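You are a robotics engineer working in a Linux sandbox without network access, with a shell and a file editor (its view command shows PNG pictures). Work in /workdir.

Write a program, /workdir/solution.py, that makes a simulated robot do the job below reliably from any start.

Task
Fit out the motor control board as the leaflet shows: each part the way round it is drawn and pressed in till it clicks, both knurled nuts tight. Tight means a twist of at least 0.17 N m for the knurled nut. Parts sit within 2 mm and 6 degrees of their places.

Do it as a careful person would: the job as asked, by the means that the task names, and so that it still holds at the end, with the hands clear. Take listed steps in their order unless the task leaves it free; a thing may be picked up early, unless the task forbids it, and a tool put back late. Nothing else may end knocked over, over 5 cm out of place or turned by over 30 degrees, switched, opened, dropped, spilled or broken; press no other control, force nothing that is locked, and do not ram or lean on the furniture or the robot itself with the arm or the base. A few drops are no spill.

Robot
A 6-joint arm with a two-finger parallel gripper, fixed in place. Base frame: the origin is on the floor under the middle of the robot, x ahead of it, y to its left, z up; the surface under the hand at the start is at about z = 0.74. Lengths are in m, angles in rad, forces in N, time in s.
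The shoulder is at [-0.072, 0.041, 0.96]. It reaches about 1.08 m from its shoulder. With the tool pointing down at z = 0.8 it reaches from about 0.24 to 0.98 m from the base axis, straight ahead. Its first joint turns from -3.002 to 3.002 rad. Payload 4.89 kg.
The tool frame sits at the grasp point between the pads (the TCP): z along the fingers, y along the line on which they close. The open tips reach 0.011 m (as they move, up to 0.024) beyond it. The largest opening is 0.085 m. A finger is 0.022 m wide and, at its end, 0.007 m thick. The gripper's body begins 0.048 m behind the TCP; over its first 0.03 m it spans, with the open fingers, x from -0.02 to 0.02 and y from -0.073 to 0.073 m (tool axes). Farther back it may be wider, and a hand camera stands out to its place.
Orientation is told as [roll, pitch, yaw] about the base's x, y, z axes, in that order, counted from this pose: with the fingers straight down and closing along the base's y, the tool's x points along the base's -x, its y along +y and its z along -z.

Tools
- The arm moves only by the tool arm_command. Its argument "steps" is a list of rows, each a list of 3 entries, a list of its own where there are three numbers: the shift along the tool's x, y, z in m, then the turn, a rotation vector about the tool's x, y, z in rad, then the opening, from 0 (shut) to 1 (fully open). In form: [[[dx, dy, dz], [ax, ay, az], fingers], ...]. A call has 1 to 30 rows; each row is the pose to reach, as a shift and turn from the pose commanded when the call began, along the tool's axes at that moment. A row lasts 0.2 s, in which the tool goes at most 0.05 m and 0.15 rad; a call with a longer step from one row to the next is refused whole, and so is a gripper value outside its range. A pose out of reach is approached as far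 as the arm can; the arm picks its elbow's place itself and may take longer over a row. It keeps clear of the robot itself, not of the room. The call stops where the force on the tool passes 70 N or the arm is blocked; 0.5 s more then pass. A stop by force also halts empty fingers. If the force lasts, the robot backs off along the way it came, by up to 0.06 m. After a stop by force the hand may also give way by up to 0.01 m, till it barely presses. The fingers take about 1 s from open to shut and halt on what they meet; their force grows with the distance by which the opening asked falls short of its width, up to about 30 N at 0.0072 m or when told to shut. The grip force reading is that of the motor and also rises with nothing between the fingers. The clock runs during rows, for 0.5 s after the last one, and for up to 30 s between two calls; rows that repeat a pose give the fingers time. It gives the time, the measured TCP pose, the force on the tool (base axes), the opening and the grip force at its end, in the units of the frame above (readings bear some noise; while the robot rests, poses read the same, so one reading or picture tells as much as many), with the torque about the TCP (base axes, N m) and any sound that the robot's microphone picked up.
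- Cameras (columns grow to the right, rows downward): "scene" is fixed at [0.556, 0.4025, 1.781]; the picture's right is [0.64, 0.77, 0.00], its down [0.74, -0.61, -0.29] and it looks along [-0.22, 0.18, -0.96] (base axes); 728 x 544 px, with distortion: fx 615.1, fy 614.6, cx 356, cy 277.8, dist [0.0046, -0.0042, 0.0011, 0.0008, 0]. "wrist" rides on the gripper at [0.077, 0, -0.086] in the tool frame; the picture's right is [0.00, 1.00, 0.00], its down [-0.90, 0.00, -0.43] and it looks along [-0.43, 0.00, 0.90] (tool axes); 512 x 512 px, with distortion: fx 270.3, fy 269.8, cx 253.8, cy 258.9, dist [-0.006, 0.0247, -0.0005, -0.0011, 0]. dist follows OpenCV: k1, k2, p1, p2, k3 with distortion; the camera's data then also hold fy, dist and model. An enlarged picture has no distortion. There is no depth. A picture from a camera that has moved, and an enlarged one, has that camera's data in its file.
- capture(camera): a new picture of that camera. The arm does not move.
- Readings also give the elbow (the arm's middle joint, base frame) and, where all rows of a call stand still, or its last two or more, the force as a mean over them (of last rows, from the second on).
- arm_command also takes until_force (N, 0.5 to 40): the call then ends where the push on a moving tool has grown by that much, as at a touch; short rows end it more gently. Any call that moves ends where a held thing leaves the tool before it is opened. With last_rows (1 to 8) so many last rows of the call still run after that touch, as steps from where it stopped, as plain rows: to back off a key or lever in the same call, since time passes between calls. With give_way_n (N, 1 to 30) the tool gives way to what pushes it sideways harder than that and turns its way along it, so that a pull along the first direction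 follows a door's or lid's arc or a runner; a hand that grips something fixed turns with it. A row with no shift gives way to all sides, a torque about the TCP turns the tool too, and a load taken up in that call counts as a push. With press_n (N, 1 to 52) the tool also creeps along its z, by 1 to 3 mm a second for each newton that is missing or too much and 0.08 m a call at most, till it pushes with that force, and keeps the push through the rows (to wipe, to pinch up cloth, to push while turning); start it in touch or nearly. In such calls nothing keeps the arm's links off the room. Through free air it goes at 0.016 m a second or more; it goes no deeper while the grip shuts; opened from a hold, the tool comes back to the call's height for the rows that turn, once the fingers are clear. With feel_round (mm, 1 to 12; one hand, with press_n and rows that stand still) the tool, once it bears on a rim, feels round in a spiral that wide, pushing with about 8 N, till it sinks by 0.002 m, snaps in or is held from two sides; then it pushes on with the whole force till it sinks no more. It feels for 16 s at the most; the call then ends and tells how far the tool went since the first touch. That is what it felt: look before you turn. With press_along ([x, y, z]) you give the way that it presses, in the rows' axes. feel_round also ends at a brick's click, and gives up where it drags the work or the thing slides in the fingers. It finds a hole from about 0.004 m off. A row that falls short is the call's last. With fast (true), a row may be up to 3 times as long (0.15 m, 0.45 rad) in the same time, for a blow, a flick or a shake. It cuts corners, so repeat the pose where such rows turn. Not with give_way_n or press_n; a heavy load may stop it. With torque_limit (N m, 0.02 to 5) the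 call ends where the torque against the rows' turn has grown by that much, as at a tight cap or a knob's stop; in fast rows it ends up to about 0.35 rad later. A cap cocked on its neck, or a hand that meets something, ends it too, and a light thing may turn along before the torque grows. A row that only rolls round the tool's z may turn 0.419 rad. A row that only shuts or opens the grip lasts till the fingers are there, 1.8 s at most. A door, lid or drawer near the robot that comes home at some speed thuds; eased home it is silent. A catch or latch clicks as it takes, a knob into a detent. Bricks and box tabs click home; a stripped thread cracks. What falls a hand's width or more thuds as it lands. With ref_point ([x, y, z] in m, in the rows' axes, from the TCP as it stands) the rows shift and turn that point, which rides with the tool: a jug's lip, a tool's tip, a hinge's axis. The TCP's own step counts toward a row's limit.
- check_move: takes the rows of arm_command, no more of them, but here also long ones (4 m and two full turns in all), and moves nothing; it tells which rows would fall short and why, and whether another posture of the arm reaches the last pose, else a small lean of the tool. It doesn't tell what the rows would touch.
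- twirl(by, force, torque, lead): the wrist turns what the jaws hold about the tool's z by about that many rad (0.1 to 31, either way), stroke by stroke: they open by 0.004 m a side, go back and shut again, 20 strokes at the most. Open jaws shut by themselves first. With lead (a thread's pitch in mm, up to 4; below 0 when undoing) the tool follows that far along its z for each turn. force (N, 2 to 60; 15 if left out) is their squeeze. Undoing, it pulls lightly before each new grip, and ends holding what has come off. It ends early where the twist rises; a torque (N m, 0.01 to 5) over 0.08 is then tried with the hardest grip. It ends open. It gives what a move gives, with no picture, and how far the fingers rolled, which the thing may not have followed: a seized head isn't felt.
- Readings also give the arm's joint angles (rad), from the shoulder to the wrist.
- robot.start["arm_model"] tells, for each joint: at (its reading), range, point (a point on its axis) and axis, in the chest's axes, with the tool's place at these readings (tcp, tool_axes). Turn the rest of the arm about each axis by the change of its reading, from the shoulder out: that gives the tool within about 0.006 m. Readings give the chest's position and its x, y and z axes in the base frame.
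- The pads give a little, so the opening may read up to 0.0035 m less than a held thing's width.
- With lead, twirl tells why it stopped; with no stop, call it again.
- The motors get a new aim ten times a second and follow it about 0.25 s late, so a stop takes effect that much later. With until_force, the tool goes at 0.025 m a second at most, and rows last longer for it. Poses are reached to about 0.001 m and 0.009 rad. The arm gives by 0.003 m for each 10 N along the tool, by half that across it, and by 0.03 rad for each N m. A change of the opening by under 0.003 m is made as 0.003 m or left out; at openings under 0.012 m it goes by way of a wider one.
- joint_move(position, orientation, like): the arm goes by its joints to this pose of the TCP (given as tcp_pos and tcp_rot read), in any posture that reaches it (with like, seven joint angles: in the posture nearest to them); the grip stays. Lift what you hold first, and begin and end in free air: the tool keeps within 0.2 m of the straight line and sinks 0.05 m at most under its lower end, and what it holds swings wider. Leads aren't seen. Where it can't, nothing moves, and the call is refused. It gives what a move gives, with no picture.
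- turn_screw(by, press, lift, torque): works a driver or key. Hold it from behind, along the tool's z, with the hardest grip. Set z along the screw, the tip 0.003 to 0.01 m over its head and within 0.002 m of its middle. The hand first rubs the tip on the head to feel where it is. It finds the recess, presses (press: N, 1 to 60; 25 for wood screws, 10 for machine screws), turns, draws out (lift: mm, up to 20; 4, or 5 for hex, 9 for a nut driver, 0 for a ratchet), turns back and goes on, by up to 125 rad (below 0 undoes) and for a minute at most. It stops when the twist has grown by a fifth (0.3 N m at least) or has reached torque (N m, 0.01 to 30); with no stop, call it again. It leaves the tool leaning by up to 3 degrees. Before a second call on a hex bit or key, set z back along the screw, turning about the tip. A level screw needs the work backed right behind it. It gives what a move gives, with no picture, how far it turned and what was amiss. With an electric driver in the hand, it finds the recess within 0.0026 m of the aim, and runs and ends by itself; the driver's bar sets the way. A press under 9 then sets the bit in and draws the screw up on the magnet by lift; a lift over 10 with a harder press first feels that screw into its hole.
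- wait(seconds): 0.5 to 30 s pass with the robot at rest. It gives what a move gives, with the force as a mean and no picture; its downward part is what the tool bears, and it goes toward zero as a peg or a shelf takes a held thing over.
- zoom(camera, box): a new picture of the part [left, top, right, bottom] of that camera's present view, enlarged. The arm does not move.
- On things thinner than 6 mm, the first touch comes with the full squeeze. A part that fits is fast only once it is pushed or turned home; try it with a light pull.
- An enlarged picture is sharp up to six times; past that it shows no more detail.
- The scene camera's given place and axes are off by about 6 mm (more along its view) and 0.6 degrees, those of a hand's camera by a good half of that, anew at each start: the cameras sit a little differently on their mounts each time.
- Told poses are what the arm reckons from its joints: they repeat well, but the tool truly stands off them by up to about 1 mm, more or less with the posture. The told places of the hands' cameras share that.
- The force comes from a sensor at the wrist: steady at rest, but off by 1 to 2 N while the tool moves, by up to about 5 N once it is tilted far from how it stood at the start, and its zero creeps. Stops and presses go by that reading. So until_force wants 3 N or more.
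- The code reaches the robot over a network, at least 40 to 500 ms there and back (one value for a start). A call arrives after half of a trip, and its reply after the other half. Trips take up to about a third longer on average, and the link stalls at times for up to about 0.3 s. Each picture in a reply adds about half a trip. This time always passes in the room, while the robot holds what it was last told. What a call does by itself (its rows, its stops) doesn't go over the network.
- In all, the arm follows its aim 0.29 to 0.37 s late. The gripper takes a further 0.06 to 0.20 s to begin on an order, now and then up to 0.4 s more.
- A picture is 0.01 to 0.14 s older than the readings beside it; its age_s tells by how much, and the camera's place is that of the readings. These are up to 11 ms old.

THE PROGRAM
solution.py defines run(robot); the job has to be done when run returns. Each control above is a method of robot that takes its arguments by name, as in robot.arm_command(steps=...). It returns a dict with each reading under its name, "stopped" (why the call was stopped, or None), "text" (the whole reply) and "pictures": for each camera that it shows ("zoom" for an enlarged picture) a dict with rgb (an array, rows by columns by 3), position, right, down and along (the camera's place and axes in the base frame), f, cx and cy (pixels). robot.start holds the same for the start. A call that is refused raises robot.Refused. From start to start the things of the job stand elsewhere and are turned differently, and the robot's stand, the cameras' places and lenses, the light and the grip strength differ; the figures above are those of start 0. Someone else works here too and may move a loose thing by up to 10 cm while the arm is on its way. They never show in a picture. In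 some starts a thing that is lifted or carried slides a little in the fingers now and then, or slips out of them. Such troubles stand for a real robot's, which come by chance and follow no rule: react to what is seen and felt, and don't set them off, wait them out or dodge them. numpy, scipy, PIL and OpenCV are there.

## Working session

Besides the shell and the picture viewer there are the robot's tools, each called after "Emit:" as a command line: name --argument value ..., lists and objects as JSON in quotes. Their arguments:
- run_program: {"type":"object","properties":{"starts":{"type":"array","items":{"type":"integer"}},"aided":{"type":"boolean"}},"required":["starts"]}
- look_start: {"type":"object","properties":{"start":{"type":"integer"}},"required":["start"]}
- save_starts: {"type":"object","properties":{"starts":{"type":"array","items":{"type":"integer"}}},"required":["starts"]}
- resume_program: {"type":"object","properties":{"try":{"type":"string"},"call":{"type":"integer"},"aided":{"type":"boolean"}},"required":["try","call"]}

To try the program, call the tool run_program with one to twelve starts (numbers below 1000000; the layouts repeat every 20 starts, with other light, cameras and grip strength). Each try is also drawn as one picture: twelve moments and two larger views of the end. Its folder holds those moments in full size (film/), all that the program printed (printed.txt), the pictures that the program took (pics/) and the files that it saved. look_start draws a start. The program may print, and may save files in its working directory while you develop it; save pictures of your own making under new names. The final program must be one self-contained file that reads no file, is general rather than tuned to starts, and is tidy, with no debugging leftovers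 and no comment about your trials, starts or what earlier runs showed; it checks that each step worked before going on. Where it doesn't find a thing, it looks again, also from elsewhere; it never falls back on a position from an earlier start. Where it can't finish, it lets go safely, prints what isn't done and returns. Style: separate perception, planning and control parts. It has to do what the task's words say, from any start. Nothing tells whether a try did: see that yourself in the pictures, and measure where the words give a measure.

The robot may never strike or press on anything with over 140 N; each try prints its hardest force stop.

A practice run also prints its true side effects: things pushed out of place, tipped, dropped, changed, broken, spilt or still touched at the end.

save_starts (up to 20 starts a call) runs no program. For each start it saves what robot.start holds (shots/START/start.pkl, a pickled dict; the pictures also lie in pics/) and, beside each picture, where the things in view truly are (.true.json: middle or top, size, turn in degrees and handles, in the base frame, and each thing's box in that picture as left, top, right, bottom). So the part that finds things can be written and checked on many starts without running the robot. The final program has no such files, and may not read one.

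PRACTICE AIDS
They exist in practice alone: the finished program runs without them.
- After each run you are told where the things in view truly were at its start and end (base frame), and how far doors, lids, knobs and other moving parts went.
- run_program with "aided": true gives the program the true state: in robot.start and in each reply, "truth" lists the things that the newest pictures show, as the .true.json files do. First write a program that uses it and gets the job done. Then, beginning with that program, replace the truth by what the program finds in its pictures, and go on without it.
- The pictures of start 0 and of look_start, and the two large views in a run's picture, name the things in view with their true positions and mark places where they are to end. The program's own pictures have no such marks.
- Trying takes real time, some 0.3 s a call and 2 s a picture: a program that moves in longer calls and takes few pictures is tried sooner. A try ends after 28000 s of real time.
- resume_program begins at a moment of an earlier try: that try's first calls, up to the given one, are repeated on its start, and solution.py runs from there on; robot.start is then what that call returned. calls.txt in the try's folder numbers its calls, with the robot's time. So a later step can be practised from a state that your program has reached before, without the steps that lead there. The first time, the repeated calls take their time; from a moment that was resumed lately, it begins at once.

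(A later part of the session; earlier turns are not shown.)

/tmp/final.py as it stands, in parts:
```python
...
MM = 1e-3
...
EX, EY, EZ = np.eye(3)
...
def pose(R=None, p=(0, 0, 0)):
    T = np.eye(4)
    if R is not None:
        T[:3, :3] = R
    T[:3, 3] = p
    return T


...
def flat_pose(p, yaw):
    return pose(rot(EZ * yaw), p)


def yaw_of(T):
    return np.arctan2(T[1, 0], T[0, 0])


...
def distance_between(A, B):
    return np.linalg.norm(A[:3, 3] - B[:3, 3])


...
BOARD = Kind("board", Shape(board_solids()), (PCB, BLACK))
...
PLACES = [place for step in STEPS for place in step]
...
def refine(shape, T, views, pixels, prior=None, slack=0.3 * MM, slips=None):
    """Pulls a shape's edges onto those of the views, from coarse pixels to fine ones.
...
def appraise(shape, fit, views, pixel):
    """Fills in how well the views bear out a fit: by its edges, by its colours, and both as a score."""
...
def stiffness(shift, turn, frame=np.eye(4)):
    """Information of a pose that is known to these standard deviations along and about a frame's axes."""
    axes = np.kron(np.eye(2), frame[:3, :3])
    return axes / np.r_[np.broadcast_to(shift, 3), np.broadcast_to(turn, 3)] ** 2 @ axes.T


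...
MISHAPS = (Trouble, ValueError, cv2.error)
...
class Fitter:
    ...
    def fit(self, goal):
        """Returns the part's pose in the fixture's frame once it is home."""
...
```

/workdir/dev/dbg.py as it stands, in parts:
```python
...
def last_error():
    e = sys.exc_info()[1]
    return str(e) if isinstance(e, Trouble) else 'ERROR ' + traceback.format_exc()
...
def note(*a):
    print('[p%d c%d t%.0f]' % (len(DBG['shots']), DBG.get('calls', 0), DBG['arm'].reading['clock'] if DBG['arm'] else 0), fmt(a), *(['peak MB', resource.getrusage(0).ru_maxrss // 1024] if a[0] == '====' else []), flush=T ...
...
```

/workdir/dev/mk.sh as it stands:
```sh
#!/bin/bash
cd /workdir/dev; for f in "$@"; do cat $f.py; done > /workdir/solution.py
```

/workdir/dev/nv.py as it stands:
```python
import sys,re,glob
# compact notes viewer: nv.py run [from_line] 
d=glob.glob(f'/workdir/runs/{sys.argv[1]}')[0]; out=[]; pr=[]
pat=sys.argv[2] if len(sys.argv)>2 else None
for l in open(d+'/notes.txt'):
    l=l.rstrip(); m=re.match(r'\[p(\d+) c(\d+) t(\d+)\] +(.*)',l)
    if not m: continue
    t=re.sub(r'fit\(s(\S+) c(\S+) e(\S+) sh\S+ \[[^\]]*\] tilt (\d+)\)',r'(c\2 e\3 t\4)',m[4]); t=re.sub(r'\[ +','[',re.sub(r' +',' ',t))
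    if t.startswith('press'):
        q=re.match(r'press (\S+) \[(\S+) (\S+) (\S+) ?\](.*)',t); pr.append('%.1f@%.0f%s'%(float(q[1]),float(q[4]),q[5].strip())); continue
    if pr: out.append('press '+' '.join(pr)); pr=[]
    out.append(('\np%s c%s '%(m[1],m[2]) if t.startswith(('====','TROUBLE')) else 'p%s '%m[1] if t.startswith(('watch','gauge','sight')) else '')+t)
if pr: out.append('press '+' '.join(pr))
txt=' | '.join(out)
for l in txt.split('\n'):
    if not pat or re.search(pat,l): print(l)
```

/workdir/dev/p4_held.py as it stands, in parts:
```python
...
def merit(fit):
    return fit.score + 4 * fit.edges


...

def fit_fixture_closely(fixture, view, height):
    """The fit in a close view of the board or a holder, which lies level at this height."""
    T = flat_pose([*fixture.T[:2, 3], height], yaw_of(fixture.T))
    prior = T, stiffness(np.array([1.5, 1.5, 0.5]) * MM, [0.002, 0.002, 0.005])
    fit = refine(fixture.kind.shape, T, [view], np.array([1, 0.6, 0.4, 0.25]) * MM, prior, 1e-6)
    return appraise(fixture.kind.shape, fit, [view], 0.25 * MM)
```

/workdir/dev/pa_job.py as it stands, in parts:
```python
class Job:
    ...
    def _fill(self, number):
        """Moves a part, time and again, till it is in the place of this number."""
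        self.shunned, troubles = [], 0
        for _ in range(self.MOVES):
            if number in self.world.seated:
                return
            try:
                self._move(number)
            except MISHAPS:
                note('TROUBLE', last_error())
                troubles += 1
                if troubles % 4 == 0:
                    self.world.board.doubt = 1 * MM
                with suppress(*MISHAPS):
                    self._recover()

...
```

```bash
cd /workdir/runs; grep -E "^\[p(6[5-9]|7[0-2]) " 023_start47/notes.txt | cut -c1-170; grep -E "^15[2-5] " 023_start47/texts.txt | cut -c1-600
```

```text
[p66 c145 t324] inspect [775.  337.3 754.9] 3 motor driver fit(s6.93 c2.56 e0.94 sh1.24 [766.1 330.4 756.2] tilt 98)
[p69 c153 t351] inspect [ 691.  -322.7  754.9] 3 yellow fuse fit(s8.30 c2.47 e0.96 sh1.81 [ 687.3 -318.   749.9] tilt 87)
[p69 c153 t351] ==== 0 motor driver lean 2 2 left 1 False 20.30 30.30 13.39 peak MB 390
[p69 c154 t359] TROUBLE the arm fell short
[p69 c155 t360] ==== 0 motor driver lean -2 -2 left 1 False 20.30 30.30 13.39 peak MB 390
[p70 c157 t367] sight fit(s6.34 c2.42 e0.93 sh1.09 [766.  330.4 756.2] tilt 98) [-0.1  0.1 -0. ] 0.20 -0.95
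[p71 c159 t371] sight fit(s6.05 c2.20 e0.90 sh1.12 [766.2 330.7 756.1] tilt 98) [ 0.2  0.3 -0.1] 0.04 -0.66
[p71 c161 t375] gripped 20.40 20.30 [0.9 0.5 0.5]
[p72 c163 t378]   steady fit(s5.96 c2.11 e0.90 sh1.11 [766.6 331.3 795.9] tilt 98)
[p72 c163 t378] watch [-0.   0.  -0.2] [ 0.2 -0.3 -0.6]
152 arm_command {} rows 17 | clock: 351.1 / tcp_pos: [0.7143, -0.232, 0.8305] / tcp_rot: [0.002, 0.0, -0.007] / contact_force: [0.1, 0.4, 0.2] / mean force: [0.26, 0.55, 0.28] / wrist_torque: [-0.04, 0.0, 0.0] / finger_gap: 0.0852 / grasp_force: 0.2 / joint angles: [-0.536, 0.658, 0.0, 1.522, 2.176, 1.569, -0.529] / elbow: [0.287, -0.1261, 1.296] / joints allow a turn about the tool's z of: [3.491, -2.443] / chest position: [0.0, 0.0, 0.9601] / chest axes: [[1.0, 0.0, 0.0], [0.0, 1.0, 0.0], [0.0, 0.0, 1.0]]
154 arm_command {} rows 21 | clock: 358.7 / tcp_pos: [0.7621, 0.3304, 0.8338] / tcp_rot: [0.0, 0.03, -2.543] / contact_force: [0.6, 0.0, 0.1] / mean force: [0.65, 0.5, 0.25] / wrist_torque: [0.0, 0.08, -0.01] / finger_gap: 0.0304 / grasp_force: 0.0 / joint angles: [0.264, 0.812, 0.0, 1.234, 2.073, 1.56, 2.806] / elbow: [0.3559, 0.0868, 1.2518] / joints allow a turn about the tool's z of: [0.175, -5.76] / chest position: [0.0, 0.0, 0.9601] / chest axes: [[1.0, 0.0001, 0.0], [-0.0001, 1.0, 0.0], [0.0, 0.0, 1.0]]
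155 arm_command {'until_force': 20} rows 2 | clock: 359.8 / tcp_pos: [0.7624, 0.3306, 0.8394] / tcp_rot: [0.0, 0.03, -2.543] / contact_force: [0.6, 0.7, 0.0] / wrist_torque: [-0.09, 0.08, -0.02] / finger_gap: 0.0304 / grasp_force: 0.0 / joint angles: [0.264, 0.806, 0.0, 1.229, 2.063, 1.56, 2.805] / elbow: [0.354, 0.0871, 1.2541] / joints allow a turn about the tool's z of: [0.175, -5.76] / chest position: [0.0, 0.0, 0.9601] / chest axes: [[1.0, 0.0, 0.0], [0.0, 1.0, 0.0], [0.0, 0.0, 1.0]]
```

```bash
cd /workdir/runs; grep -E "^\[p192 .* press" 023_start59/notes.txt | awk '{printf "%s@%s ", $5, $(NF)}'; echo; python3 - <<'E'
import re,glob
for d in sorted(glob.glob('0[12][0-9]_start*')):
    if d<'018': continue
    try: L=open(d+'/notes.txt').read().split('\n')
    except: continue
    cur=None;last=None
    for i,l in enumerate(L):
        if '====' in l: cur=re.search(r'==== (\d+) (.*) lean (\S+) (\S+) left (\S+) (\w+)',l)
        elif ' press ' in l: last=l
        elif 'gauge' in l and last and cur and cur[5]=='-1' and int(cur[1])<14:
            if 'snap' not in last:
                g=re.search(r' c(\S+) e(\S+) sh.* tilt (\d+)\) \[(.*)\]',l)
                print(d[1:3],d[9:],l.split()[0],cur[2][:10],'h',last.split()[4],'c',g[1],'e',g[2],'t',g[3],g[4])
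            last=None
E
```

```text
7.53@0.7] 7.34@2.7] 7.34@6.8] 6.54@8.1] 6.14@8.5] 5.12@9.8] 4.94@] 4.93@15.3] 4.93@17.3] 4.83@20.8] 4.63@21.9] 4.42@22.7] 4.33@24.5] 2.43@25.9] 1.93@27.2] 1.24@29.1] 0.33@30.6] 
20 0 [p34 blue fuse h -3.40 c 0.21 e 0.70 t 3 -0.1 -0.7 19.8
20 0 [p37 blue fuse h -2.28 c -0.37 e 1.00 t 2 -0.6  0.   8.4
20 0 [p40 blue fuse h -3.06 c 0.25 e 1.00 t 3  0.7 -0.1 -3.4
20 0 [p45 blue fuse h -2.17 c 0.72 e 0.70 t 1 -0.   0.1  6.8
20 0 [p50 blue fuse h -1.18 c 0.16 e 0.64 t 4  1.8 -0.5 20.2
20 11 [p36 blue fuse h 2.06 c 0.16 e 0.87 t 3 -0.4 -0.8  7.4
20 11 [p39 blue fuse h 2.05 c 0.15 e 0.86 t 4 -0.3  0.2  5.5
20 11 [p42 blue fuse h 2.30 c 0.06 e 0.86 t 1 -0.3  0.  10.5
20 11 [p45 blue fuse h 0.55 c -0.39 e 0.79 t 3  0.2 -1.  -7. 
22 44 [p84 motor driv h 0.03 c 2.01 e 0.90 t 14 -0.4  0.   1.8
22 47 [p142 terminal b h -0.37 c 1.25 e 0.98 t 1  0.2 -0.2  0.4
22 54 [p174 processor  h 2.10 c 1.47 e 0.80 t 7 -0.1  0.1  2.3
23 59 [p160 radio card h -1.54 c 1.04 e 0.90 t 1 -0.2 -0.3 -0. 
23 59 [p193 blue fuse h 0.33 c 0.23 e 0.87 t 2 0.1 0.  2.3
23 59 [p198 blue fuse h 4.18 c 0.28 e 0.92 t 2  0.4 -0.1  3.7
23 59 [p201 blue fuse h -1.63 c -0.08 e 0.75 t 3 -0.4 -0.4  2.5
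23 59 [p204 blue fuse h -2.03 c 0.02 e 0.70 t 3 -0.5 -0.2  2.4
23 65 [p173 radio card h 5.19 c 1.18 e 0.89 t 1 -0.  -0.3  0.3
```

```bash
cd /workdir/dev; python3 - <<'E'
def sub(f,a,b):
    s=open(f).read(); assert s.count(a)==1,(f,a,s.count(a)); open(f,'w').write(s.replace(a,b))
s=open('p4_held.py').read(); i=s.index('def fit_fixture_closely')
s=s[:i]+'''def fit_fixture_closely(fixture, view, height):
    """The fit in a close view of the board or a holder, which lies level at this height.

    A holder's long edges are easily taken for one another, so it is also tried shifted across them.
    """
    shape, T = fixture.kind.shape, flat_pose([*fixture.T[:2, 3], height], yaw_of(fixture.T))
    information = stiffness(np.array([1.5, 1.5, 0.5]) * MM, [0.002, 0.002, 0.005])
    starts = [(T, (1, 0.6, 0.4, 0.25))]
    if fixture.kind is not BOARD:
        starts += [(T @ pose(p=across * MM * EY), (0.4, 0.25, 0.25)) for across in (0, -1.5, 1.5, -3, 3)]
    fits = [refine(shape, start, [view], np.array(steps) * MM, (start, information), 1e-6) for start, steps in starts]
    fits = [appraise(shape, fit, [view], 0.25 * MM) for fit in fits]
    return max(fits, key=lambda fit: merit(fit) - 0.1 * distance_between(fit.T, T) / MM)
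'''
open('p4_held.py','w').write(s)
sub('pa_job.py','''            except MISHAPS:
                note('TROUBLE', last_error())''','''            except MISHAPS as trouble:
                print(f"Trouble with the {PLACES[number][0].name}: {trouble}.")
                note('TROUBLE', last_error())''')
E
OMP_NUM_THREADS=1 timeout 550 python3 t_holder.py '023_start72' 2>&1 | cut -c1-200; python3 final.py /tmp/final.py; ./mk.sh $(cat base.txt) pb_run dbg xf
```

```text
023_start72 p190 55 OLD -0.0/0.94 -0.4/0.89 -0.3/0.82 -0.2/0.88 -0.4/0.90 -0.2/0.82 || NEW -0.0/0.94 -0.4/0.89 -0.3/0.82 -0.2/0.88 -0.4/0.90 -0.2/0.82 
023_start72 p208 55 OLD -0.0/0.95 -0.4/0.88 -0.1/0.87 -0.0/0.93 -0.2/0.90 -0.2/0.86 || NEW -0.0/0.95 -0.4/0.88 -0.1/0.87 -0.0/0.93 -0.2/0.90 -0.2/0.86 
023_start72 p225 55 OLD +0.0/0.93 -0.3/0.85 -0.2/0.84 -0.5/0.88 -0.3/0.89 -0.2/0.90 -0.3/0.90 || NEW +0.0/0.93 -0.3/0.85 -0.2/0.84 -0.5/0.88 -0.3/0.89 -0.2/0.90 -0.3/0.90 
023_start72 p243 55 OLD -0.1/0.97 -0.1/0.90 || NEW -0.1/0.97 -0.1/0.90 
023_start72 p259 55 OLD -0.1/0.94 +0.2/0.86 +0.0/0.88 -0.1/0.92 +0.5/0.90 +0.5/0.93 || NEW -0.1/0.94 +0.2/0.86 +0.0/0.88 -0.1/0.92 +0.5/0.90 +0.5/0.93 
unused globals ['_']
unused attrs []
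lines 2594 longest 120
```

Emit:
run_program --starts '[71,76,81,82,84,86,88,90,94,95]'

```text
start 71: the program ran to its end; ended at 2642 s after 1289 calls; force stops 0; side effects: none; picture: runs/024_start71/film.png
truly, at the start (base frame, m): control board chassis middle [0.638, -0.215, 0.771], turned -90.0 degrees; fan bridge middle [0.489, -0.557, 0.748], turned 113.0 degrees; motor driver middle [0.5, 0.077, 0.751], turned -139.0 degrees; terminal block middle [0.554, 0.011, 0.754], turned 3.0 degrees; motor driver middle [0.519, 0.169, 0.751], turned 143.0 degrees; terminal block middle [0.652, 0.058, 0.762], turned -90.0 degrees; motor driver middle [0.717, 0.123, 0.756], turned 4.0 degrees; terminal block middle [0.699, 0.015, 0.754], turned -67.0 degrees; motor driver middle [0.489, 0.0, 0.751], turned 178.0 degrees; terminal block middle [0.61, -0.064, 0.754], turned -134.0 degrees; flat fuse middle [0.868, -0.468, 0.742], turned -163.0 degrees; flat fuse middle [0.521, -0.305, 0.742], turned -76.0 degrees; flat fuse middle [0.673, -0.591, 0.75], turned -102.0 degrees; relay middle [0.619, -0.393, 0.761], turned 12.0 degrees; processor card middle [0.716, 0.076, 0.761], turned -90.0 degrees; radio card middle [0.715, -0.025, 0.768], turned -90.0 degrees
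truly, at the end (base frame, m): control board chassis middle [0.638, -0.215, 0.771], turned -90.0 degrees; fan bridge middle [0.644, -0.194, 0.794], turned -90.0 degrees; motor driver middle [0.644, -0.211, 0.767], turned -90.0 degrees; terminal block middle [0.682, -0.243, 0.769], turned -91.0 degrees; motor driver middle [0.644, -0.243, 0.767], turned -90.0 degrees; terminal block middle [0.682, -0.147, 0.769], turned -90.0 degrees; motor driver middle [0.644, -0.147, 0.767], turned -90.0 degrees; terminal block middle [0.682, -0.179, 0.769], turned -90.0 degrees; motor driver middle [0.644, -0.179, 0.767], turned -91.0 degrees; terminal block middle [0.682, -0.211, 0.769], turned -90.0 degrees; flat fuse middle [0.684, -0.293, 0.766], turned 90.0 degrees; flat fuse middle [0.657, -0.293, 0.766], turned -90.0 degrees; flat fuse middle [0.63, -0.293, 0.766], turned 90.0 degrees; relay middle [0.598, -0.287, 0.771], turned -90.0 degrees; processor card middle [0.6, -0.158, 0.767], turned -90.0 degrees; radio card middle [0.599, -0.223, 0.776], turned -90.0 degrees
Trouble with the terminal block: the fingers met something.
Trouble with the blue fuse: the part does not sit in the jaws as it should.
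Trouble with the red fuse: the socket was not found.
Trouble with the red fuse: the part does not sit in the jaws as it should.
All parts are home and both nuts are tight.
pics 295 real 2691 cpu 105 peak MB 367

start 76: the program ran to its end; ended at 2356 s after 1068 calls; force stops 0; side effects: none; picture: runs/024_start76/film.png
truly, at the start (base frame, m): control board chassis middle [0.315, 0.738, 0.771], turned 0.0 degrees; fan bridge middle [0.56, 0.814, 0.763], turned 0.0 degrees; motor driver middle [-0.073, 0.704, 0.748], turned -151.0 degrees; terminal block middle [0.171, 0.78, 0.754], turned 177.0 degrees; motor driver middle [0.035, 0.608, 0.748], turned 162.0 degrees; terminal block middle [0.054, 0.774, 0.754], turned -121.0 degrees; motor driver middle [0.104, 0.577, 0.751], turned -81.0 degrees; terminal block middle [0.121, 0.696, 0.754], turned 176.0 degrees; motor driver middle [0.099, 0.62, 0.75], turned 10.0 degrees; terminal block middle [0.357, 0.626, 0.746], turned -95.0 degrees; flat fuse middle [0.558, 0.605, 0.742], turned 33.0 degrees; flat fuse middle [0.426, 0.699, 0.75], turned -92.0 degrees; flat fuse middle [0.614, 0.864, 0.746], turned -171.0 degrees; relay middle [0.46, 0.627, 0.758], turned -97.0 degrees; processor card middle [0.025, 0.816, 0.761], turned 0.0 degrees; radio card middle [0.125, 0.815, 0.768], turned 0.0 degrees
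truly, at the end (base frame, m): control board chassis middle [0.315, 0.738, 0.771], turned 0.0 degrees; fan bridge middle [0.296, 0.744, 0.794], turned 0.0 degrees; motor driver middle [0.311, 0.744, 0.767], turned 0.0 degrees; terminal block middle [0.343, 0.782, 0.769], turned 0.0 degrees; motor driver middle [0.247, 0.744, 0.767], turned 0.0 degrees; terminal block middle [0.311, 0.782, 0.769], turned -1.0 degrees; motor driver middle [0.343, 0.744, 0.767], turned 0.0 degrees; terminal block middle [0.279, 0.782, 0.769], turned 0.0 degrees; motor driver middle [0.279, 0.744, 0.767], turned 0.0 degrees; terminal block middle [0.247, 0.782, 0.769], turned 0.0 degrees; flat fuse middle [0.393, 0.784, 0.766], turned 0.0 degrees; flat fuse middle [0.393, 0.757, 0.766], turned 0.0 degrees; flat fuse middle [0.394, 0.73, 0.766], turned 180.0 degrees; relay middle [0.387, 0.697, 0.772], turned 0.0 degrees; processor card middle [0.259, 0.7, 0.767], turned 0.0 degrees; radio card middle [0.323, 0.699, 0.774], turned 0.0 degrees
Trouble with the motor driver: the part slipped from the fingers.
Trouble with the blue fuse: the part has shifted.
All parts are home and both nuts are tight.
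pics 257 real 2446 cpu 112 peak MB 324

start 81: the program ran to its end; ended at 2064 s after 934 calls; force stops 0; side effects: none; picture: runs/024_start81/film.png
truly, at the start (base frame, m): control board chassis middle [0.638, 0.335, 0.771], turned -90.0 degrees; fan bridge middle [0.577, 0.022, 0.756], turned -25.0 degrees; motor driver middle [0.503, 0.66, 0.751], turned -104.0 degrees; terminal block middle [0.546, 0.52, 0.754], turned -101.0 degrees; motor driver middle [0.579, 0.702, 0.754], turned -10.0 degrees; terminal block middle [0.69, 0.557, 0.754], turned -84.0 degrees; motor driver middle [0.609, 0.467, 0.756], turned -66.0 degrees; terminal block middle [0.649, 0.635, 0.754], turned 7.0 degrees; motor driver middle [0.547, 0.592, 0.756], turned -151.0 degrees; terminal block middle [0.44, 0.441, 0.746], turned 54.0 degrees; flat fuse middle [0.617, -0.108, 0.742], turned -97.0 degrees; flat fuse middle [0.529, 0.346, 0.742], turned -101.0 degrees; flat fuse middle [0.836, 0.072, 0.742], turned 127.0 degrees; relay middle [0.51, 0.192, 0.753], turned -29.0 degrees; processor card middle [0.716, 0.626, 0.761], turned -90.0 degrees; radio card middle [0.715, 0.525, 0.768], turned -90.0 degrees
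truly, at the end (base frame, m): control board chassis middle [0.637, 0.335, 0.771], turned -90.0 degrees; fan bridge middle [0.644, 0.355, 0.794], turned -90.0 degrees; motor driver middle [0.643, 0.307, 0.767], turned -90.0 degrees; terminal block middle [0.681, 0.371, 0.769], turned -91.0 degrees; motor driver middle [0.643, 0.403, 0.767], turned -90.0 degrees; terminal block middle [0.681, 0.403, 0.769], turned -90.0 degrees; motor driver middle [0.643, 0.339, 0.767], turned -90.0 degrees; terminal block middle [0.681, 0.307, 0.769], turned -90.0 degrees; motor driver middle [0.643, 0.371, 0.767], turned -90.0 degrees; terminal block middle [0.681, 0.339, 0.769], turned -90.0 degrees; flat fuse middle [0.683, 0.257, 0.766], turned -90.0 degrees; flat fuse middle [0.656, 0.257, 0.766], turned -90.0 degrees; flat fuse middle [0.629, 0.257, 0.766], turned 90.0 degrees; relay middle [0.596, 0.263, 0.771], turned -90.0 degrees; processor card middle [0.599, 0.392, 0.768], turned -90.0 degrees; radio card middle [0.598, 0.327, 0.776], turned -91.0 degrees
All parts are home and both nuts are tight.
pics 226 real 2197 cpu 91 peak MB 365

start 82: the program ran to its end; ended at 2502 s after 1050 calls; force stops 0; side effects: none; picture: runs/024_start82/film.png
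truly, at the start (base frame, m): control board chassis middle [0.638, 0.335, 0.771], turned -90.0 degrees; fan bridge middle [0.777, 0.026, 0.757], turned -15.0 degrees; motor driver middle [0.572, 0.715, 0.75], turned 174.0 degrees; terminal block middle [0.523, 0.484, 0.749], turned 56.0 degrees; motor driver middle [0.507, 0.689, 0.748], turned -133.0 degrees; terminal block middle [0.616, 0.581, 0.754], turned -173.0 degrees; motor driver middle [0.547, 0.576, 0.756], turned 162.0 degrees; terminal block middle [0.699, 0.562, 0.754], turned -15.0 degrees; motor driver middle [0.517, 0.395, 0.751], turned -6.0 degrees; terminal block middle [0.47, 0.555, 0.746], turned -137.0 degrees; flat fuse middle [0.728, 0.197, 0.75], turned 109.0 degrees; flat fuse middle [0.654, 0.205, 0.75], turned 142.0 degrees; flat fuse middle [0.736, 0.125, 0.75], turned -118.0 degrees; relay middle [0.489, 0.215, 0.753], turned -6.0 degrees; processor card middle [0.686, 0.657, 0.756], turned -15.0 degrees; radio card middle [0.715, 0.525, 0.768], turned -90.0 degrees
truly, at the end (base frame, m): control board chassis middle [0.638, 0.335, 0.771], turned -90.0 degrees; fan bridge middle [0.643, 0.355, 0.794], turned 90.0 degrees; motor driver middle [0.644, 0.307, 0.767], turned -90.0 degrees; terminal block middle [0.682, 0.403, 0.769], turned -90.0 degrees; motor driver middle [0.644, 0.404, 0.767], turned -90.0 degrees; terminal block middle [0.682, 0.339, 0.769], turned -90.0 degrees; motor driver middle [0.644, 0.371, 0.767], turned -90.0 degrees; terminal block middle [0.682, 0.307, 0.769], turned -90.0 degrees; motor driver middle [0.644, 0.34, 0.767], turned -90.0 degrees; terminal block middle [0.682, 0.371, 0.769], turned -90.0 degrees; flat fuse middle [0.684, 0.257,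 0.766], turned -90.0 degrees; flat fuse middle [0.657, 0.258, 0.766], turned -90.0 degrees; flat fuse middle [0.63, 0.257, 0.766], turned 90.0 degrees; relay middle [0.597, 0.263, 0.771], turned -90.0 degrees; processor card middle [0.6, 0.392, 0.767], turned -90.0 degrees; radio card middle [0.599, 0.328, 0.775], turned -90.0 degrees
Trouble with the motor driver: the part does not lie as it did.
All parts are home and both nuts are tight.
pics 254 real 2387 cpu 121 peak MB 365

start 84: the program ran to its end; ended at 1335 s after 636 calls; force stops 8, the hardest at 94 N; side effects: pcb driver3 on the floor; picture: runs/024_start84/film.png
truly, at the start (base frame, m): control board chassis middle [0.749, 0.274, 0.771], turned 4.0 degrees; fan bridge middle [0.834, -0.085, 0.755], turned -150.0 degrees; motor driver middle [0.647, 0.635, 0.751], turned -30.0 degrees; terminal block middle [0.619, 0.394, 0.746], turned -124.0 degrees; motor driver middle [0.635, 0.561, 0.751], turned -66.0 degrees; terminal block middle [0.783, 0.583, 0.754], turned 145.0 degrees; motor driver middle [0.704, 0.376, 0.748], turned 83.0 degrees; terminal block middle [0.832, 0.544, 0.754], turned -32.0 degrees; motor driver middle [0.706, 0.519, 0.756], turned 109.0 degrees; terminal block middle [0.83, 0.431, 0.754], turned 7.0 degrees; flat fuse middle [0.653, 0.075, 0.742], turned 68.0 degrees; flat fuse middle [0.683, 0.121, 0.746], turned -91.0 degrees; flat fuse middle [0.718, -0.056, 0.75], turned 75.0 degrees; relay middle [0.861, 0.107, 0.761], turned 54.0 degrees; processor card middle [0.866, 0.576, 0.761], turned -90.0 degrees; radio card middle [0.865, 0.475, 0.768], turned -90.0 degrees
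truly, at the end (base frame, m): control board chassis middle [0.749, 0.274, 0.771], turned 4.0 degrees; fan bridge middle [0.834, -0.085, 0.755], turned -150.0 degrees; motor driver middle [0.745, 0.279, 0.767], turned 4.0 degrees; terminal block middle [0.619, 0.394, 0.746], turned -124.0 degrees; motor driver middle [0.713, 0.277, 0.767], turned 4.0 degrees; terminal block middle [0.783, 0.583, 0.754], turned 145.0 degrees; motor driver middle [0.681, 0.275, 0.767], turned 4.0 degrees; terminal block middle [0.832, 0.544, 0.754], turned -32.0 degrees; terminal block middle [0.83, 0.431, 0.754], turned 8.0 degrees; flat fuse middle [0.653, 0.075, 0.742], turned 68.0 degrees; flat fuse middle [0.683, 0.121, 0.746], turned -91.0 degrees; flat fuse middle [0.718, -0.056, 0.75], turned 75.0 degrees; relay middle [0.861, 0.107, 0.761], turned 54.0 degrees; processor card middle [0.866, 0.576, 0.761], turned -90.0 degrees; radio card middle [0.865, 0.475, 0.768], turned -90.0 degrees; knurled nut middle [0.758, 0.003, 0.755], turned 19.0 degrees
Trouble with the motor driver: the part slipped from the fingers.
Stopped, since no motor driver is to be found.
Not fitted: motor driver, terminal block, terminal block, terminal block, terminal block, radio card, processor card, yellow fuse, blue fuse, red fuse, relay, fan bridge, knurled nut, knurled nut.
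pics 229 real 1221 cpu 108 peak MB 401

start 86: the program ran to its end; ended at 2433 s after 1050 calls; force stops 0; side effects: none; picture: runs/024_start86/film.png
truly, at the start (base frame, m): control board chassis middle [0.638, 0.435, 0.771], turned -90.0 degrees; fan bridge middle [0.757, 0.12, 0.758], turned -31.0 degrees; motor driver middle [0.512, 0.743, 0.751], turned 86.0 degrees; terminal block middle [0.519, 0.688, 0.75], turned 121.0 degrees; motor driver middle [0.494, 0.701, 0.751], turned -8.0 degrees; terminal block middle [0.686, 0.678, 0.754], turned 65.0 degrees; motor driver middle [0.516, 0.438, 0.751], turned -97.0 degrees; terminal block middle [0.638, 0.632, 0.754], turned -121.0 degrees; motor driver middle [0.571, 0.685, 0.756], turned -131.0 degrees; terminal block middle [0.717, 0.574, 0.754], turned 122.0 degrees; flat fuse middle [0.489, 0.112, 0.742], turned 113.0 degrees; flat fuse middle [0.525, 0.268, 0.742], turned 171.0 degrees; flat fuse middle [0.56, 0.236, 0.75], turned -160.0 degrees; relay middle [0.535, 0.329, 0.753], turned -65.0 degrees; processor card middle [0.523, 0.522, 0.749], turned 52.0 degrees; radio card middle [0.715, 0.625, 0.768], turned -90.0 degrees
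truly, at the end (base frame, m): control board chassis middle [0.638, 0.435, 0.771], turned -90.0 degrees; fan bridge middle [0.645, 0.455, 0.794], turned 90.0 degrees; motor driver middle [0.644, 0.503, 0.767], turned -90.0 degrees; terminal block middle [0.682, 0.503, 0.769], turned -90.0 degrees; motor driver middle [0.644, 0.407, 0.767], turned -90.0 degrees; terminal block middle [0.682, 0.407, 0.769], turned -90.0 degrees; motor driver middle [0.644, 0.439, 0.767], turned -90.0 degrees; terminal block middle [0.682, 0.471, 0.769], turned -90.0 degrees; motor driver middle [0.644, 0.471, 0.767], turned -90.0 degrees; terminal block middle [0.682, 0.439, 0.769], turned -90.0 degrees; flat fuse middle [0.684, 0.357, 0.766], turned -90.0 degrees; flat fuse middle [0.657, 0.357, 0.766], turned -90.0 degrees; flat fuse middle [0.63, 0.357, 0.766], turned 90.0 degrees; relay middle [0.597, 0.363, 0.771], turned -90.0 degrees; processor card middle [0.6, 0.492, 0.767], turned -90.0 degrees; radio card middle [0.599, 0.427, 0.775], turned -90.0 degrees
Trouble with the terminal block: the fingers met something.
All parts are home and both nuts are tight.
pics 251 real 2367 cpu 120 peak MB 441

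start 88: the program ran to its end; ended at 2084 s after 957 calls; force stops 0; side effects: none; picture: runs/024_start88/film.png
truly, at the start (base frame, m): control board chassis middle [0.651, 0.297, 0.771], turned 53.0 degrees; fan bridge middle [0.901, 0.18, 0.763], turned -45.0 degrees; motor driver middle [0.413, 0.427, 0.756], turned -141.0 degrees; terminal block middle [0.465, 0.392, 0.754], turned -134.0 degrees; motor driver middle [0.331, 0.436, 0.748], turned -32.0 degrees; terminal block middle [0.487, 0.469, 0.754], turned -147.0 degrees; motor driver middle [0.465, 0.289, 0.751], turned -38.0 degrees; terminal block middle [0.561, 0.466, 0.754], turned 78.0 degrees; motor driver middle [0.621, 0.443, 0.756], turned 51.0 degrees; terminal block middle [0.422, 0.319, 0.746], turned 86.0 degrees; flat fuse middle [0.907, -0.057, 0.742], turned -129.0 degrees; flat fuse middle [0.682, 0.095, 0.742], turned 139.0 degrees; flat fuse middle [0.981, 0.261, 0.742], turned 59.0 degrees; relay middle [0.714, 0.19, 0.753], turned -37.0 degrees; processor card middle [0.472, 0.579, 0.756], turned 34.0 degrees; radio card middle [0.591, 0.488, 0.768], turned -44.0 degrees
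truly, at the end (base frame, m): control board chassis middle [0.65, 0.297, 0.771], turned 53.0 degrees; fan bridge middle [0.633, 0.284, 0.794], turned 53.0 degrees; motor driver middle [0.643, 0.298, 0.767], turned 53.0 degrees; terminal block middle [0.612, 0.32, 0.769], turned 53.0 degrees; motor driver middle [0.624, 0.272, 0.767], turned 53.0 degrees; terminal block middle [0.593, 0.295, 0.769], turned 53.0 degrees; motor driver middle [0.662, 0.323, 0.767], turned 53.0 degrees; terminal block middle [0.632, 0.346, 0.769], turned 53.0 degrees; motor driver middle [0.605, 0.246, 0.767], turned 53.0 degrees; terminal block middle [0.574, 0.269, 0.769], turned 53.0 degrees; flat fuse middle [0.66, 0.387, 0.766], turned 53.0 degrees; flat fuse middle [0.682, 0.371, 0.766], turned 53.0 degrees; flat fuse middle [0.703, 0.355, 0.766], turned -127.0 degrees; relay middle [0.726, 0.331, 0.771], turned 53.0 degrees; processor card middle [0.647, 0.229, 0.768], turned 53.0 degrees; radio card middle [0.686, 0.28, 0.774], turned 52.0 degrees
All parts are home and both nuts are tight.
pics 227 real 2216 cpu 97 peak MB 359

start 90: the program ran to its end; ended at 2533 s after 1034 calls; force stops 0; side effects: none; picture: runs/024_start90/film.png
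truly, at the start (base frame, m): control board chassis middle [0.315, 0.688, 0.771], turned 0.0 degrees; fan bridge middle [0.722, 0.775, 0.756], turned 22.0 degrees; motor driver middle [0.012, 0.629, 0.756], turned -119.0 degrees; terminal block middle [0.161, 0.591, 0.754], turned 41.0 degrees; motor driver middle [0.033, 0.547, 0.751], turned -43.0 degrees; terminal block middle [0.056, 0.688, 0.754], turned -165.0 degrees; motor driver middle [0.14, 0.534, 0.751], turned -23.0 degrees; terminal block middle [0.091, 0.731, 0.754], turned -147.0 degrees; motor driver middle [0.136, 0.67, 0.756], turned 159.0 degrees; terminal block middle [0.46, 0.546, 0.746], turned 156.0 degrees; flat fuse middle [0.607, 0.614, 0.75], turned 173.0 degrees; flat fuse middle [0.41, 0.571, 0.742], turned -162.0 degrees; flat fuse middle [0.512, 0.798, 0.75], turned -11.0 degrees; relay middle [0.356, 0.579, 0.753], turned -50.0 degrees; processor card middle [-0.015, 0.744, 0.756], turned -10.0 degrees; radio card middle [0.125, 0.765, 0.768], turned 0.0 degrees
truly, at the end (base frame, m): control board chassis middle [0.315, 0.688, 0.771], turned 0.0 degrees; fan bridge middle [0.296, 0.693, 0.794], turned 0.0 degrees; motor driver middle [0.279, 0.694, 0.767], turned 0.0 degrees; motor driver middle [0.311, 0.694, 0.767], turned 0.0 degrees; terminal block middle [0.343, 0.732, 0.769], turned 0.0 degrees; motor driver middle [0.343, 0.694, 0.767], turned 0.0 degrees; terminal block middle [0.311, 0.732, 0.769], turned 1.0 degrees; motor driver middle [0.247, 0.694, 0.767], turned 0.0 degrees; terminal block middle [0.247, 0.732, 0.769], turned 0.0 degrees; flat fuse middle [0.393, 0.734, 0.766], turned -180.0 degrees; flat fuse middle [0.393, 0.707, 0.766], turned -180.0 degrees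; flat fuse middle [0.393, 0.68, 0.766], turned -180.0 degrees; relay middle [0.387, 0.647, 0.771], turned 0.0 degrees; processor card middle [0.259, 0.65, 0.767], turned 0.0 degrees; radio card middle [0.323, 0.649, 0.776], turned 0.0 degrees; knurled nut middle [0.365, 0.694, 0.797], turned -26.0 degrees
All parts are home and both nuts are tight.
pics 248 real 2432 cpu 95 peak MB 335

start 94: the program ran to its end; ended at 2138 s after 1019 calls; force stops 0; side effects: none; picture: runs/024_start94/film.png
truly, at the start (base frame, m): control board chassis middle [0.315, 0.688, 0.771], turned 0.0 degrees; fan bridge middle [0.7, 0.706, 0.752], turned -85.0 degrees; motor driver middle [-0.068, 0.61, 0.751], turned -92.0 degrees; terminal block middle [0.196, 0.533, 0.746], turned -136.0 degrees; motor driver middle [0.01, 0.523, 0.751], turned -9.0 degrees; terminal block middle [0.066, 0.716, 0.754], turned 88.0 degrees; motor driver middle [-0.034, 0.72, 0.756], turned 155.0 degrees; terminal block middle [0.098, 0.702, 0.762], turned 90.0 degrees; motor driver middle [0.084, 0.557, 0.751], turned 116.0 degrees; terminal block middle [0.16, 0.749, 0.754], turned -174.0 degrees; flat fuse middle [0.579, 0.877, 0.742], turned -178.0 degrees; flat fuse middle [0.466, 0.536, 0.742], turned -17.0 degrees; flat fuse middle [0.641, 0.801, 0.75], turned -102.0 degrees; relay middle [0.309, 0.559, 0.753], turned 168.0 degrees; processor card middle [0.025, 0.766, 0.761], turned 0.0 degrees; radio card middle [0.125, 0.765, 0.768], turned 0.0 degrees
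truly, at the end (base frame, m): control board chassis middle [0.315, 0.688, 0.771], turned 0.0 degrees; fan bridge middle [0.295, 0.693, 0.794], turned 0.0 degrees; motor driver middle [0.343, 0.694, 0.767], turned 0.0 degrees; terminal block middle [0.279, 0.732, 0.769], turned 0.0 degrees; motor driver middle [0.279, 0.694, 0.767], turned 0.0 degrees; terminal block middle [0.311, 0.732, 0.769], turned 0.0 degrees; motor driver middle [0.247, 0.693, 0.767], turned 0.0 degrees; terminal block middle [0.247, 0.731, 0.769], turned 0.0 degrees; motor driver middle [0.311, 0.694, 0.767], turned 0.0 degrees; terminal block middle [0.343, 0.732, 0.769], turned 0.0 degrees; flat fuse middle [0.393, 0.734, 0.766], turned 0.0 degrees; flat fuse middle [0.393, 0.707, 0.766], turned 0.0 degrees; flat fuse middle [0.393, 0.68, 0.766], turned -180.0 degrees; relay middle [0.387, 0.647, 0.771], turned 0.0 degrees; processor card middle [0.259, 0.649, 0.767], turned 0.0 degrees; radio card middle [0.323, 0.649, 0.774], turned -1.0 degrees
All parts are home and both nuts are tight.
pics 241 real 2175 cpu 98 peak MB 348

start 95: the program ran to its end; ended at 2361 s after 1083 calls; force stops 0; side effects: none; picture: runs/024_start95/film.png
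truly, at the start (base frame, m): control board chassis middle [0.679, 0.319, 0.771], turned 48.0 degrees; fan bridge middle [0.846, -0.025, 0.753], turned -178.0 degrees; motor driver middle [0.361, 0.456, 0.751], turned -78.0 degrees; terminal block middle [0.479, 0.277, 0.746], turned 99.0 degrees; motor driver middle [0.402, 0.485, 0.751], turned -21.0 degrees; terminal block middle [0.583, 0.537, 0.754], turned 127.0 degrees; motor driver middle [0.477, 0.447, 0.756], turned -165.0 degrees; terminal block middle [0.525, 0.518, 0.754], turned 152.0 degrees; motor driver middle [0.434, 0.428, 0.751], turned 149.0 degrees; terminal block middle [0.641, 0.464, 0.754], turned 23.0 degrees; flat fuse middle [1.056, 0.332, 0.742], turned -51.0 degrees; flat fuse middle [0.825, 0.214, 0.75], turned 88.0 degrees; flat fuse middle [0.764, 0.058, 0.746], turned 178.0 degrees; relay middle [0.693, 0.136, 0.755], turned -158.0 degrees; processor card middle [0.47, 0.536, 0.756], turned -142.0 degrees; radio card middle [0.629, 0.523, 0.768], turned -45.0 degrees
truly, at the end (base frame, m): control board chassis middle [0.678, 0.319, 0.771], turned 49.0 degrees; fan bridge middle [0.661, 0.308, 0.794], turned 49.0 degrees; motor driver middle [0.671, 0.32, 0.767], turned 49.0 degrees; terminal block middle [0.6, 0.297, 0.769], turned 48.0 degrees; motor driver middle [0.692, 0.344, 0.767], turned 49.0 degrees; terminal block middle [0.664, 0.369, 0.769], turned 49.0 degrees; motor driver middle [0.629, 0.272, 0.767], turned 48.0 degrees; terminal block middle [0.643, 0.345, 0.769], turned 48.0 degrees; motor driver middle [0.65, 0.296, 0.767], turned 49.0 degrees; terminal block middle [0.621, 0.321, 0.769], turned 48.0 degrees; flat fuse middle [0.696, 0.408, 0.766], turned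 49.0 degrees; flat fuse middle [0.716, 0.39, 0.766], turned 49.0 degrees; flat fuse middle [0.736, 0.372, 0.766], turned -131.0 degrees; relay middle [0.756, 0.346, 0.772], turned 49.0 degrees; processor card middle [0.669, 0.251, 0.767], turned 48.0 degrees; radio card middle [0.712, 0.299, 0.775], turned 48.0 degrees
Trouble with the yellow fuse: the part slipped from the fingers.
Trouble with the blue fuse: the jaws did not close on the part.
Trouble with the blue fuse: the jaws did not close on the part.
Trouble with the blue fuse: the part has shifted.
All parts are home and both nuts are tight.
pics 268 real 2301 cpu 124 peak MB 383
```

```bash
cd /workdir/dev; python3 nv.py 024_start84 | sed -f short.sed | cut -c1-420 | tail -12; grep -nE "stopped|thud|left the tool" ../runs/024_start84/texts.txt | grep -v until_force | cut -c1-330 | head -30
```

```text
p65 c142 ==== 0 motor driver lean -48 50 left 0 False 12.00 22.00 9.47 peak MB 357 | gripped 11.90 12.00 [-3.3 1.4 -0.6] | down False -0.43 [-0.1 -0.1 0.8] | 
p69 c159 ==== 0 motor driver lean 5 5 left -1 True 12.00 22.00 1.39 peak MB 357 | gripped 11.90 12.00 [-0.1 -0.3 0.8] | press 5.7@0 5.2@3 5.1@4 4.8@6 4.4@8 3.4@10 3.0@12 2.4@14 2.3@15 -0.9@11snap | p75 gauge (c2.12 e0.93 t0) [-0.5 -0. 0.1] | 
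p75 c193 ==== 1 motor driver lean 2 2 left 1 False 20.30 30.30 13.36 peak MB 357 | gripped 20.50 20.30 [-0.2 0. 0.3] | down False 0.31 [0.4 -0.1 0.3] | 
p79 c210 ==== 1 motor driver lean -48 50 left 0 False 12.00 22.00 9.46 peak MB 357 | gripped 11.90 12.00 [2.1 -3.4 0.1] | down False 0.24 [0.1 -0.3 1.1] | 
p83 c227 ==== 1 motor driver lean -0 -0 left -1 True 12.00 22.00 0.45 peak MB 357 | gripped 11.90 12.00 [-0.2 -0.2 0.1] | 
p86 c236 TROUBLE the part slipped from the fingers | inspect [820.4 296. 754.6] 3 None | inspect [820.4 296. 754.6] 3 None | nothing at [784.4 220. 754.6] | inspect [824.4 296. 754.6] 3 None | inspect [824.4 296. 754.6] 3 None | inspect [836.4 304. 754.6] 3 None | inspect [836.4 304. 754.6] 3 None | inspect [688.4 124. 754.6] 3 None | inspect [688.4 124. 754.6] 3 None | 
p137 c342 ==== 1 motor driver lean -35 47 left 1 False 20.30 30.30 14.71 peak MB 374 | gripped 20.50 20.30 [-1.9 0.3 -0.8] | down False -0.37 [0. -0.3 1. ] | 
p141 c359 ==== 1 motor driver lean 53 -45 left 0 False 12.00 22.00 9.58 peak MB 385 | gripped 11.90 12.00 [2.1 -4. -0.3] | down False -0.06 [-0.1 -0.3 0.5] | 
p145 c378 ==== 1 motor driver lean -0 0 left -1 True 12.00 22.00 1.67 peak MB 385 | gripped 11.90 12.00 [-0.3 -0.3 0.1] | press 5.4@0 5.4@2 4.9@4 4.7@6 4.7@8 4.7@12 4.7@14 4.6@16 4.6@18 4.0@22 3.9@23 -2.0@14snap | p151 gauge (c2.27 e0.97 t1) [-0.1 0.5 0. ] | 
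p151 c414 ==== 2 motor driver lean 50 -32 left 1 False 20.30 30.30 14.71 peak MB 385 | gripped 20.50 20.30 [-1.7 -2.1 -1.2] | down False -0.33 [0.1 0.2 0.7] | 
p155 c431 ==== 2 motor driver lean -48 50 left 0 False 12.00 22.00 9.46 peak MB 385 | gripped 11.90 12.00 [1.8 -3.5 -0.7] | down False 0.18 [0.2 -0. 0.8] | 
p159 c449 ==== 2 motor driver lean -0 -0 left -1 True 12.00 22.00 0.45 peak MB 385 | gripped 11.90 12.00 [-0.2 -0.3 -0.2] | press 5.4@1 5.4@3 4.8@5 4.7@6 4.6@8 3.5@10 3.2@11 2.7@13 2.2@15 -1.2@13snap | p165 gauge (c2.12 e0.92 t0) [-0.3 -0. 0.2] | inspect [821.7 296.9 754.6] 3 None | inspect [821.7 296.9 754.6] 3 None | inspect [509.7 880.9 754.6] 3 None | inspect [509.7 880.9 754.6] 3 None | inspect [397.7 880.9 754.
149:236 arm_command {} rows 10 | clock: 530.9 / tcp_pos: [0.7123, 0.2759, 0.8587] / tcp_rot: [0.0, 0.007, 0.068] / contact_force: [0.0, 0.0, 0.1] / wrist_torque: [-0.02, 0.0, 0.0] / finger_gap: 0.0 / grasp_force: 22.3 / joint angles: [0.209, 0.653, 0.0, 1.443, 2.089, 1.571, 0.141] / elbow: [0.3109, 0.0609, 1.298] / joints allow 
150:237 arm_command {} rows 3 | clock: 533.5 / tcp_pos: [0.7124, 0.276, 0.8589] / tcp_rot: [0.0, 0.003, 0.068] / contact_force: [0.0, 0.1, 0.2] / mean force: [-0.07, -0.01, 0.33] / wrist_torque: [-0.06, 0.0, -0.01] / finger_gap: 0.0853 / grasp_force: 0.0 / joint angles: [0.209, 0.651, 0.0, 1.445, 2.093, 1.571, 0.141] / elbow: [0
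382:604 arm_command {} rows 15 | clock: 1240.5 / tcp_pos: [0.4033, 0.8516, 0.8604] / tcp_rot: [-0.003, -0.576, 0.604] / contact_force: [-0.5, -2.1, -1.7] / wrist_torque: [0.19, -0.21, 0.05] / finger_gap: 0.0167 / grasp_force: 0.2 / joint angles: [1.112, 1.014, 0.0, 1.005, 2.534, 1.841, 0.438] / elbow: [0.2141, 0.327, 1.1838] / j
386:608 arm_command {} rows 11 | clock: 1255.2 / tcp_pos: [0.4133, 0.861, 0.8618] / tcp_rot: [0.011, -0.667, 0.621] / contact_force: [-0.5, -4.9, -1.6] / wrist_torque: [0.3, -0.27, 0.2] / finger_gap: 0.014 / grasp_force: 0.0 / joint angles: [1.11, 1.037, 0.0, 1.016, 2.663, 1.855, 0.396] / elbow: [0.2162, 0.3309, 1.1761] / joints
389:612 arm_command {} rows 21 | clock: 1266.8 / tcp_pos: [0.3815, 0.8782, 0.88] / tcp_rot: [-0.002, -0.379, 1.398] / contact_force: [0.5, -4.3, 1.1] / wrist_torque: [0.29, 0.02, 0.11] / finger_gap: 0.0165 / grasp_force: 0.1 / joint angles: [1.044, 1.037, 0.0, 0.81, 2.204, 1.443, -0.332] / elbow: [0.238, 0.3191, 1.1772] / joints
391:615 arm_command {} rows 20 | clock: 1272.2 / tcp_pos: [0.3625, 0.8509, 0.8812] / tcp_rot: [0.063, -0.635, 0.534] / contact_force: [-0.5, -4.4, -1.7] / wrist_torque: [0.36, -0.25, 0.1] / finger_gap: 0.0167 / grasp_force: 0.1 / joint angles: [1.159, 0.951, 0.0, 1.11, 2.634, 1.871, 0.517] / elbow: [0.1921, 0.32, 1.2071] / joint
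393:618 arm_command {} rows 14 | clock: 1281.4 / tcp_pos: [0.409, 0.8087, 0.8604] / tcp_rot: [0.005, -0.202, -1.051] / contact_force: [-1.0, 0.8, -0.6] / wrist_torque: [-0.07, -0.18, 0.03] / finger_gap: 0.0165 / grasp_force: 0.0 / joint angles: [1.056, 1.299, 0.0, 0.188, 1.386, 1.745, 2.117] / elbow: [0.254, 0.3601, 1.075] / joi
394:619 arm_command {} rows 12 | clock: 1282.9 / tcp_pos: [0.4144, 0.8058, 0.857] / tcp_rot: [0.024, -0.23, -1.028] / contact_force: [-0.7, 2.1, -0.6] / wrist_torque: [-0.26, -0.17, 0.01] / finger_gap: 0.0165 / grasp_force: 0.0 / joint angles: [1.059, 1.278, 0.0, 0.243, 1.428, 1.784, 2.096] / elbow: [0.2521, 0.359, 1.0829] / joi
399:626 arm_command {} rows 8 | clock: 1301.5 / tcp_pos: [0.4182, 0.9118, 0.8934] / tcp_rot: [0.066, -0.59, 0.569] / contact_force: [-0.1, -1.0, -0.8] / wrist_torque: [0.11, -0.16, 0.02] / finger_gap: 0.0165 / grasp_force: 0.1 / joint angles: [1.114, 1.148, 0.0, 0.661, 2.358, 1.806, 0.461] / elbow: [0.223, 0.3522, 1.135] / joint
402:630 arm_command {} rows 11 | clock: 1315.8 / tcp_pos: [0.4147, 0.8824, 0.871] / tcp_rot: [0.075, -0.693, 0.366] / contact_force: [-1.7, -1.0, -0.9] / wrist_torque: [0.08, -0.32, -0.01] / finger_gap: 0.0165 / grasp_force: 0.1 / joint angles: [1.147, 1.11, 0.0, 0.845, 2.538, 1.977, 0.63] / elbow: [0.2101, 0.3501, 1.149] / join
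```

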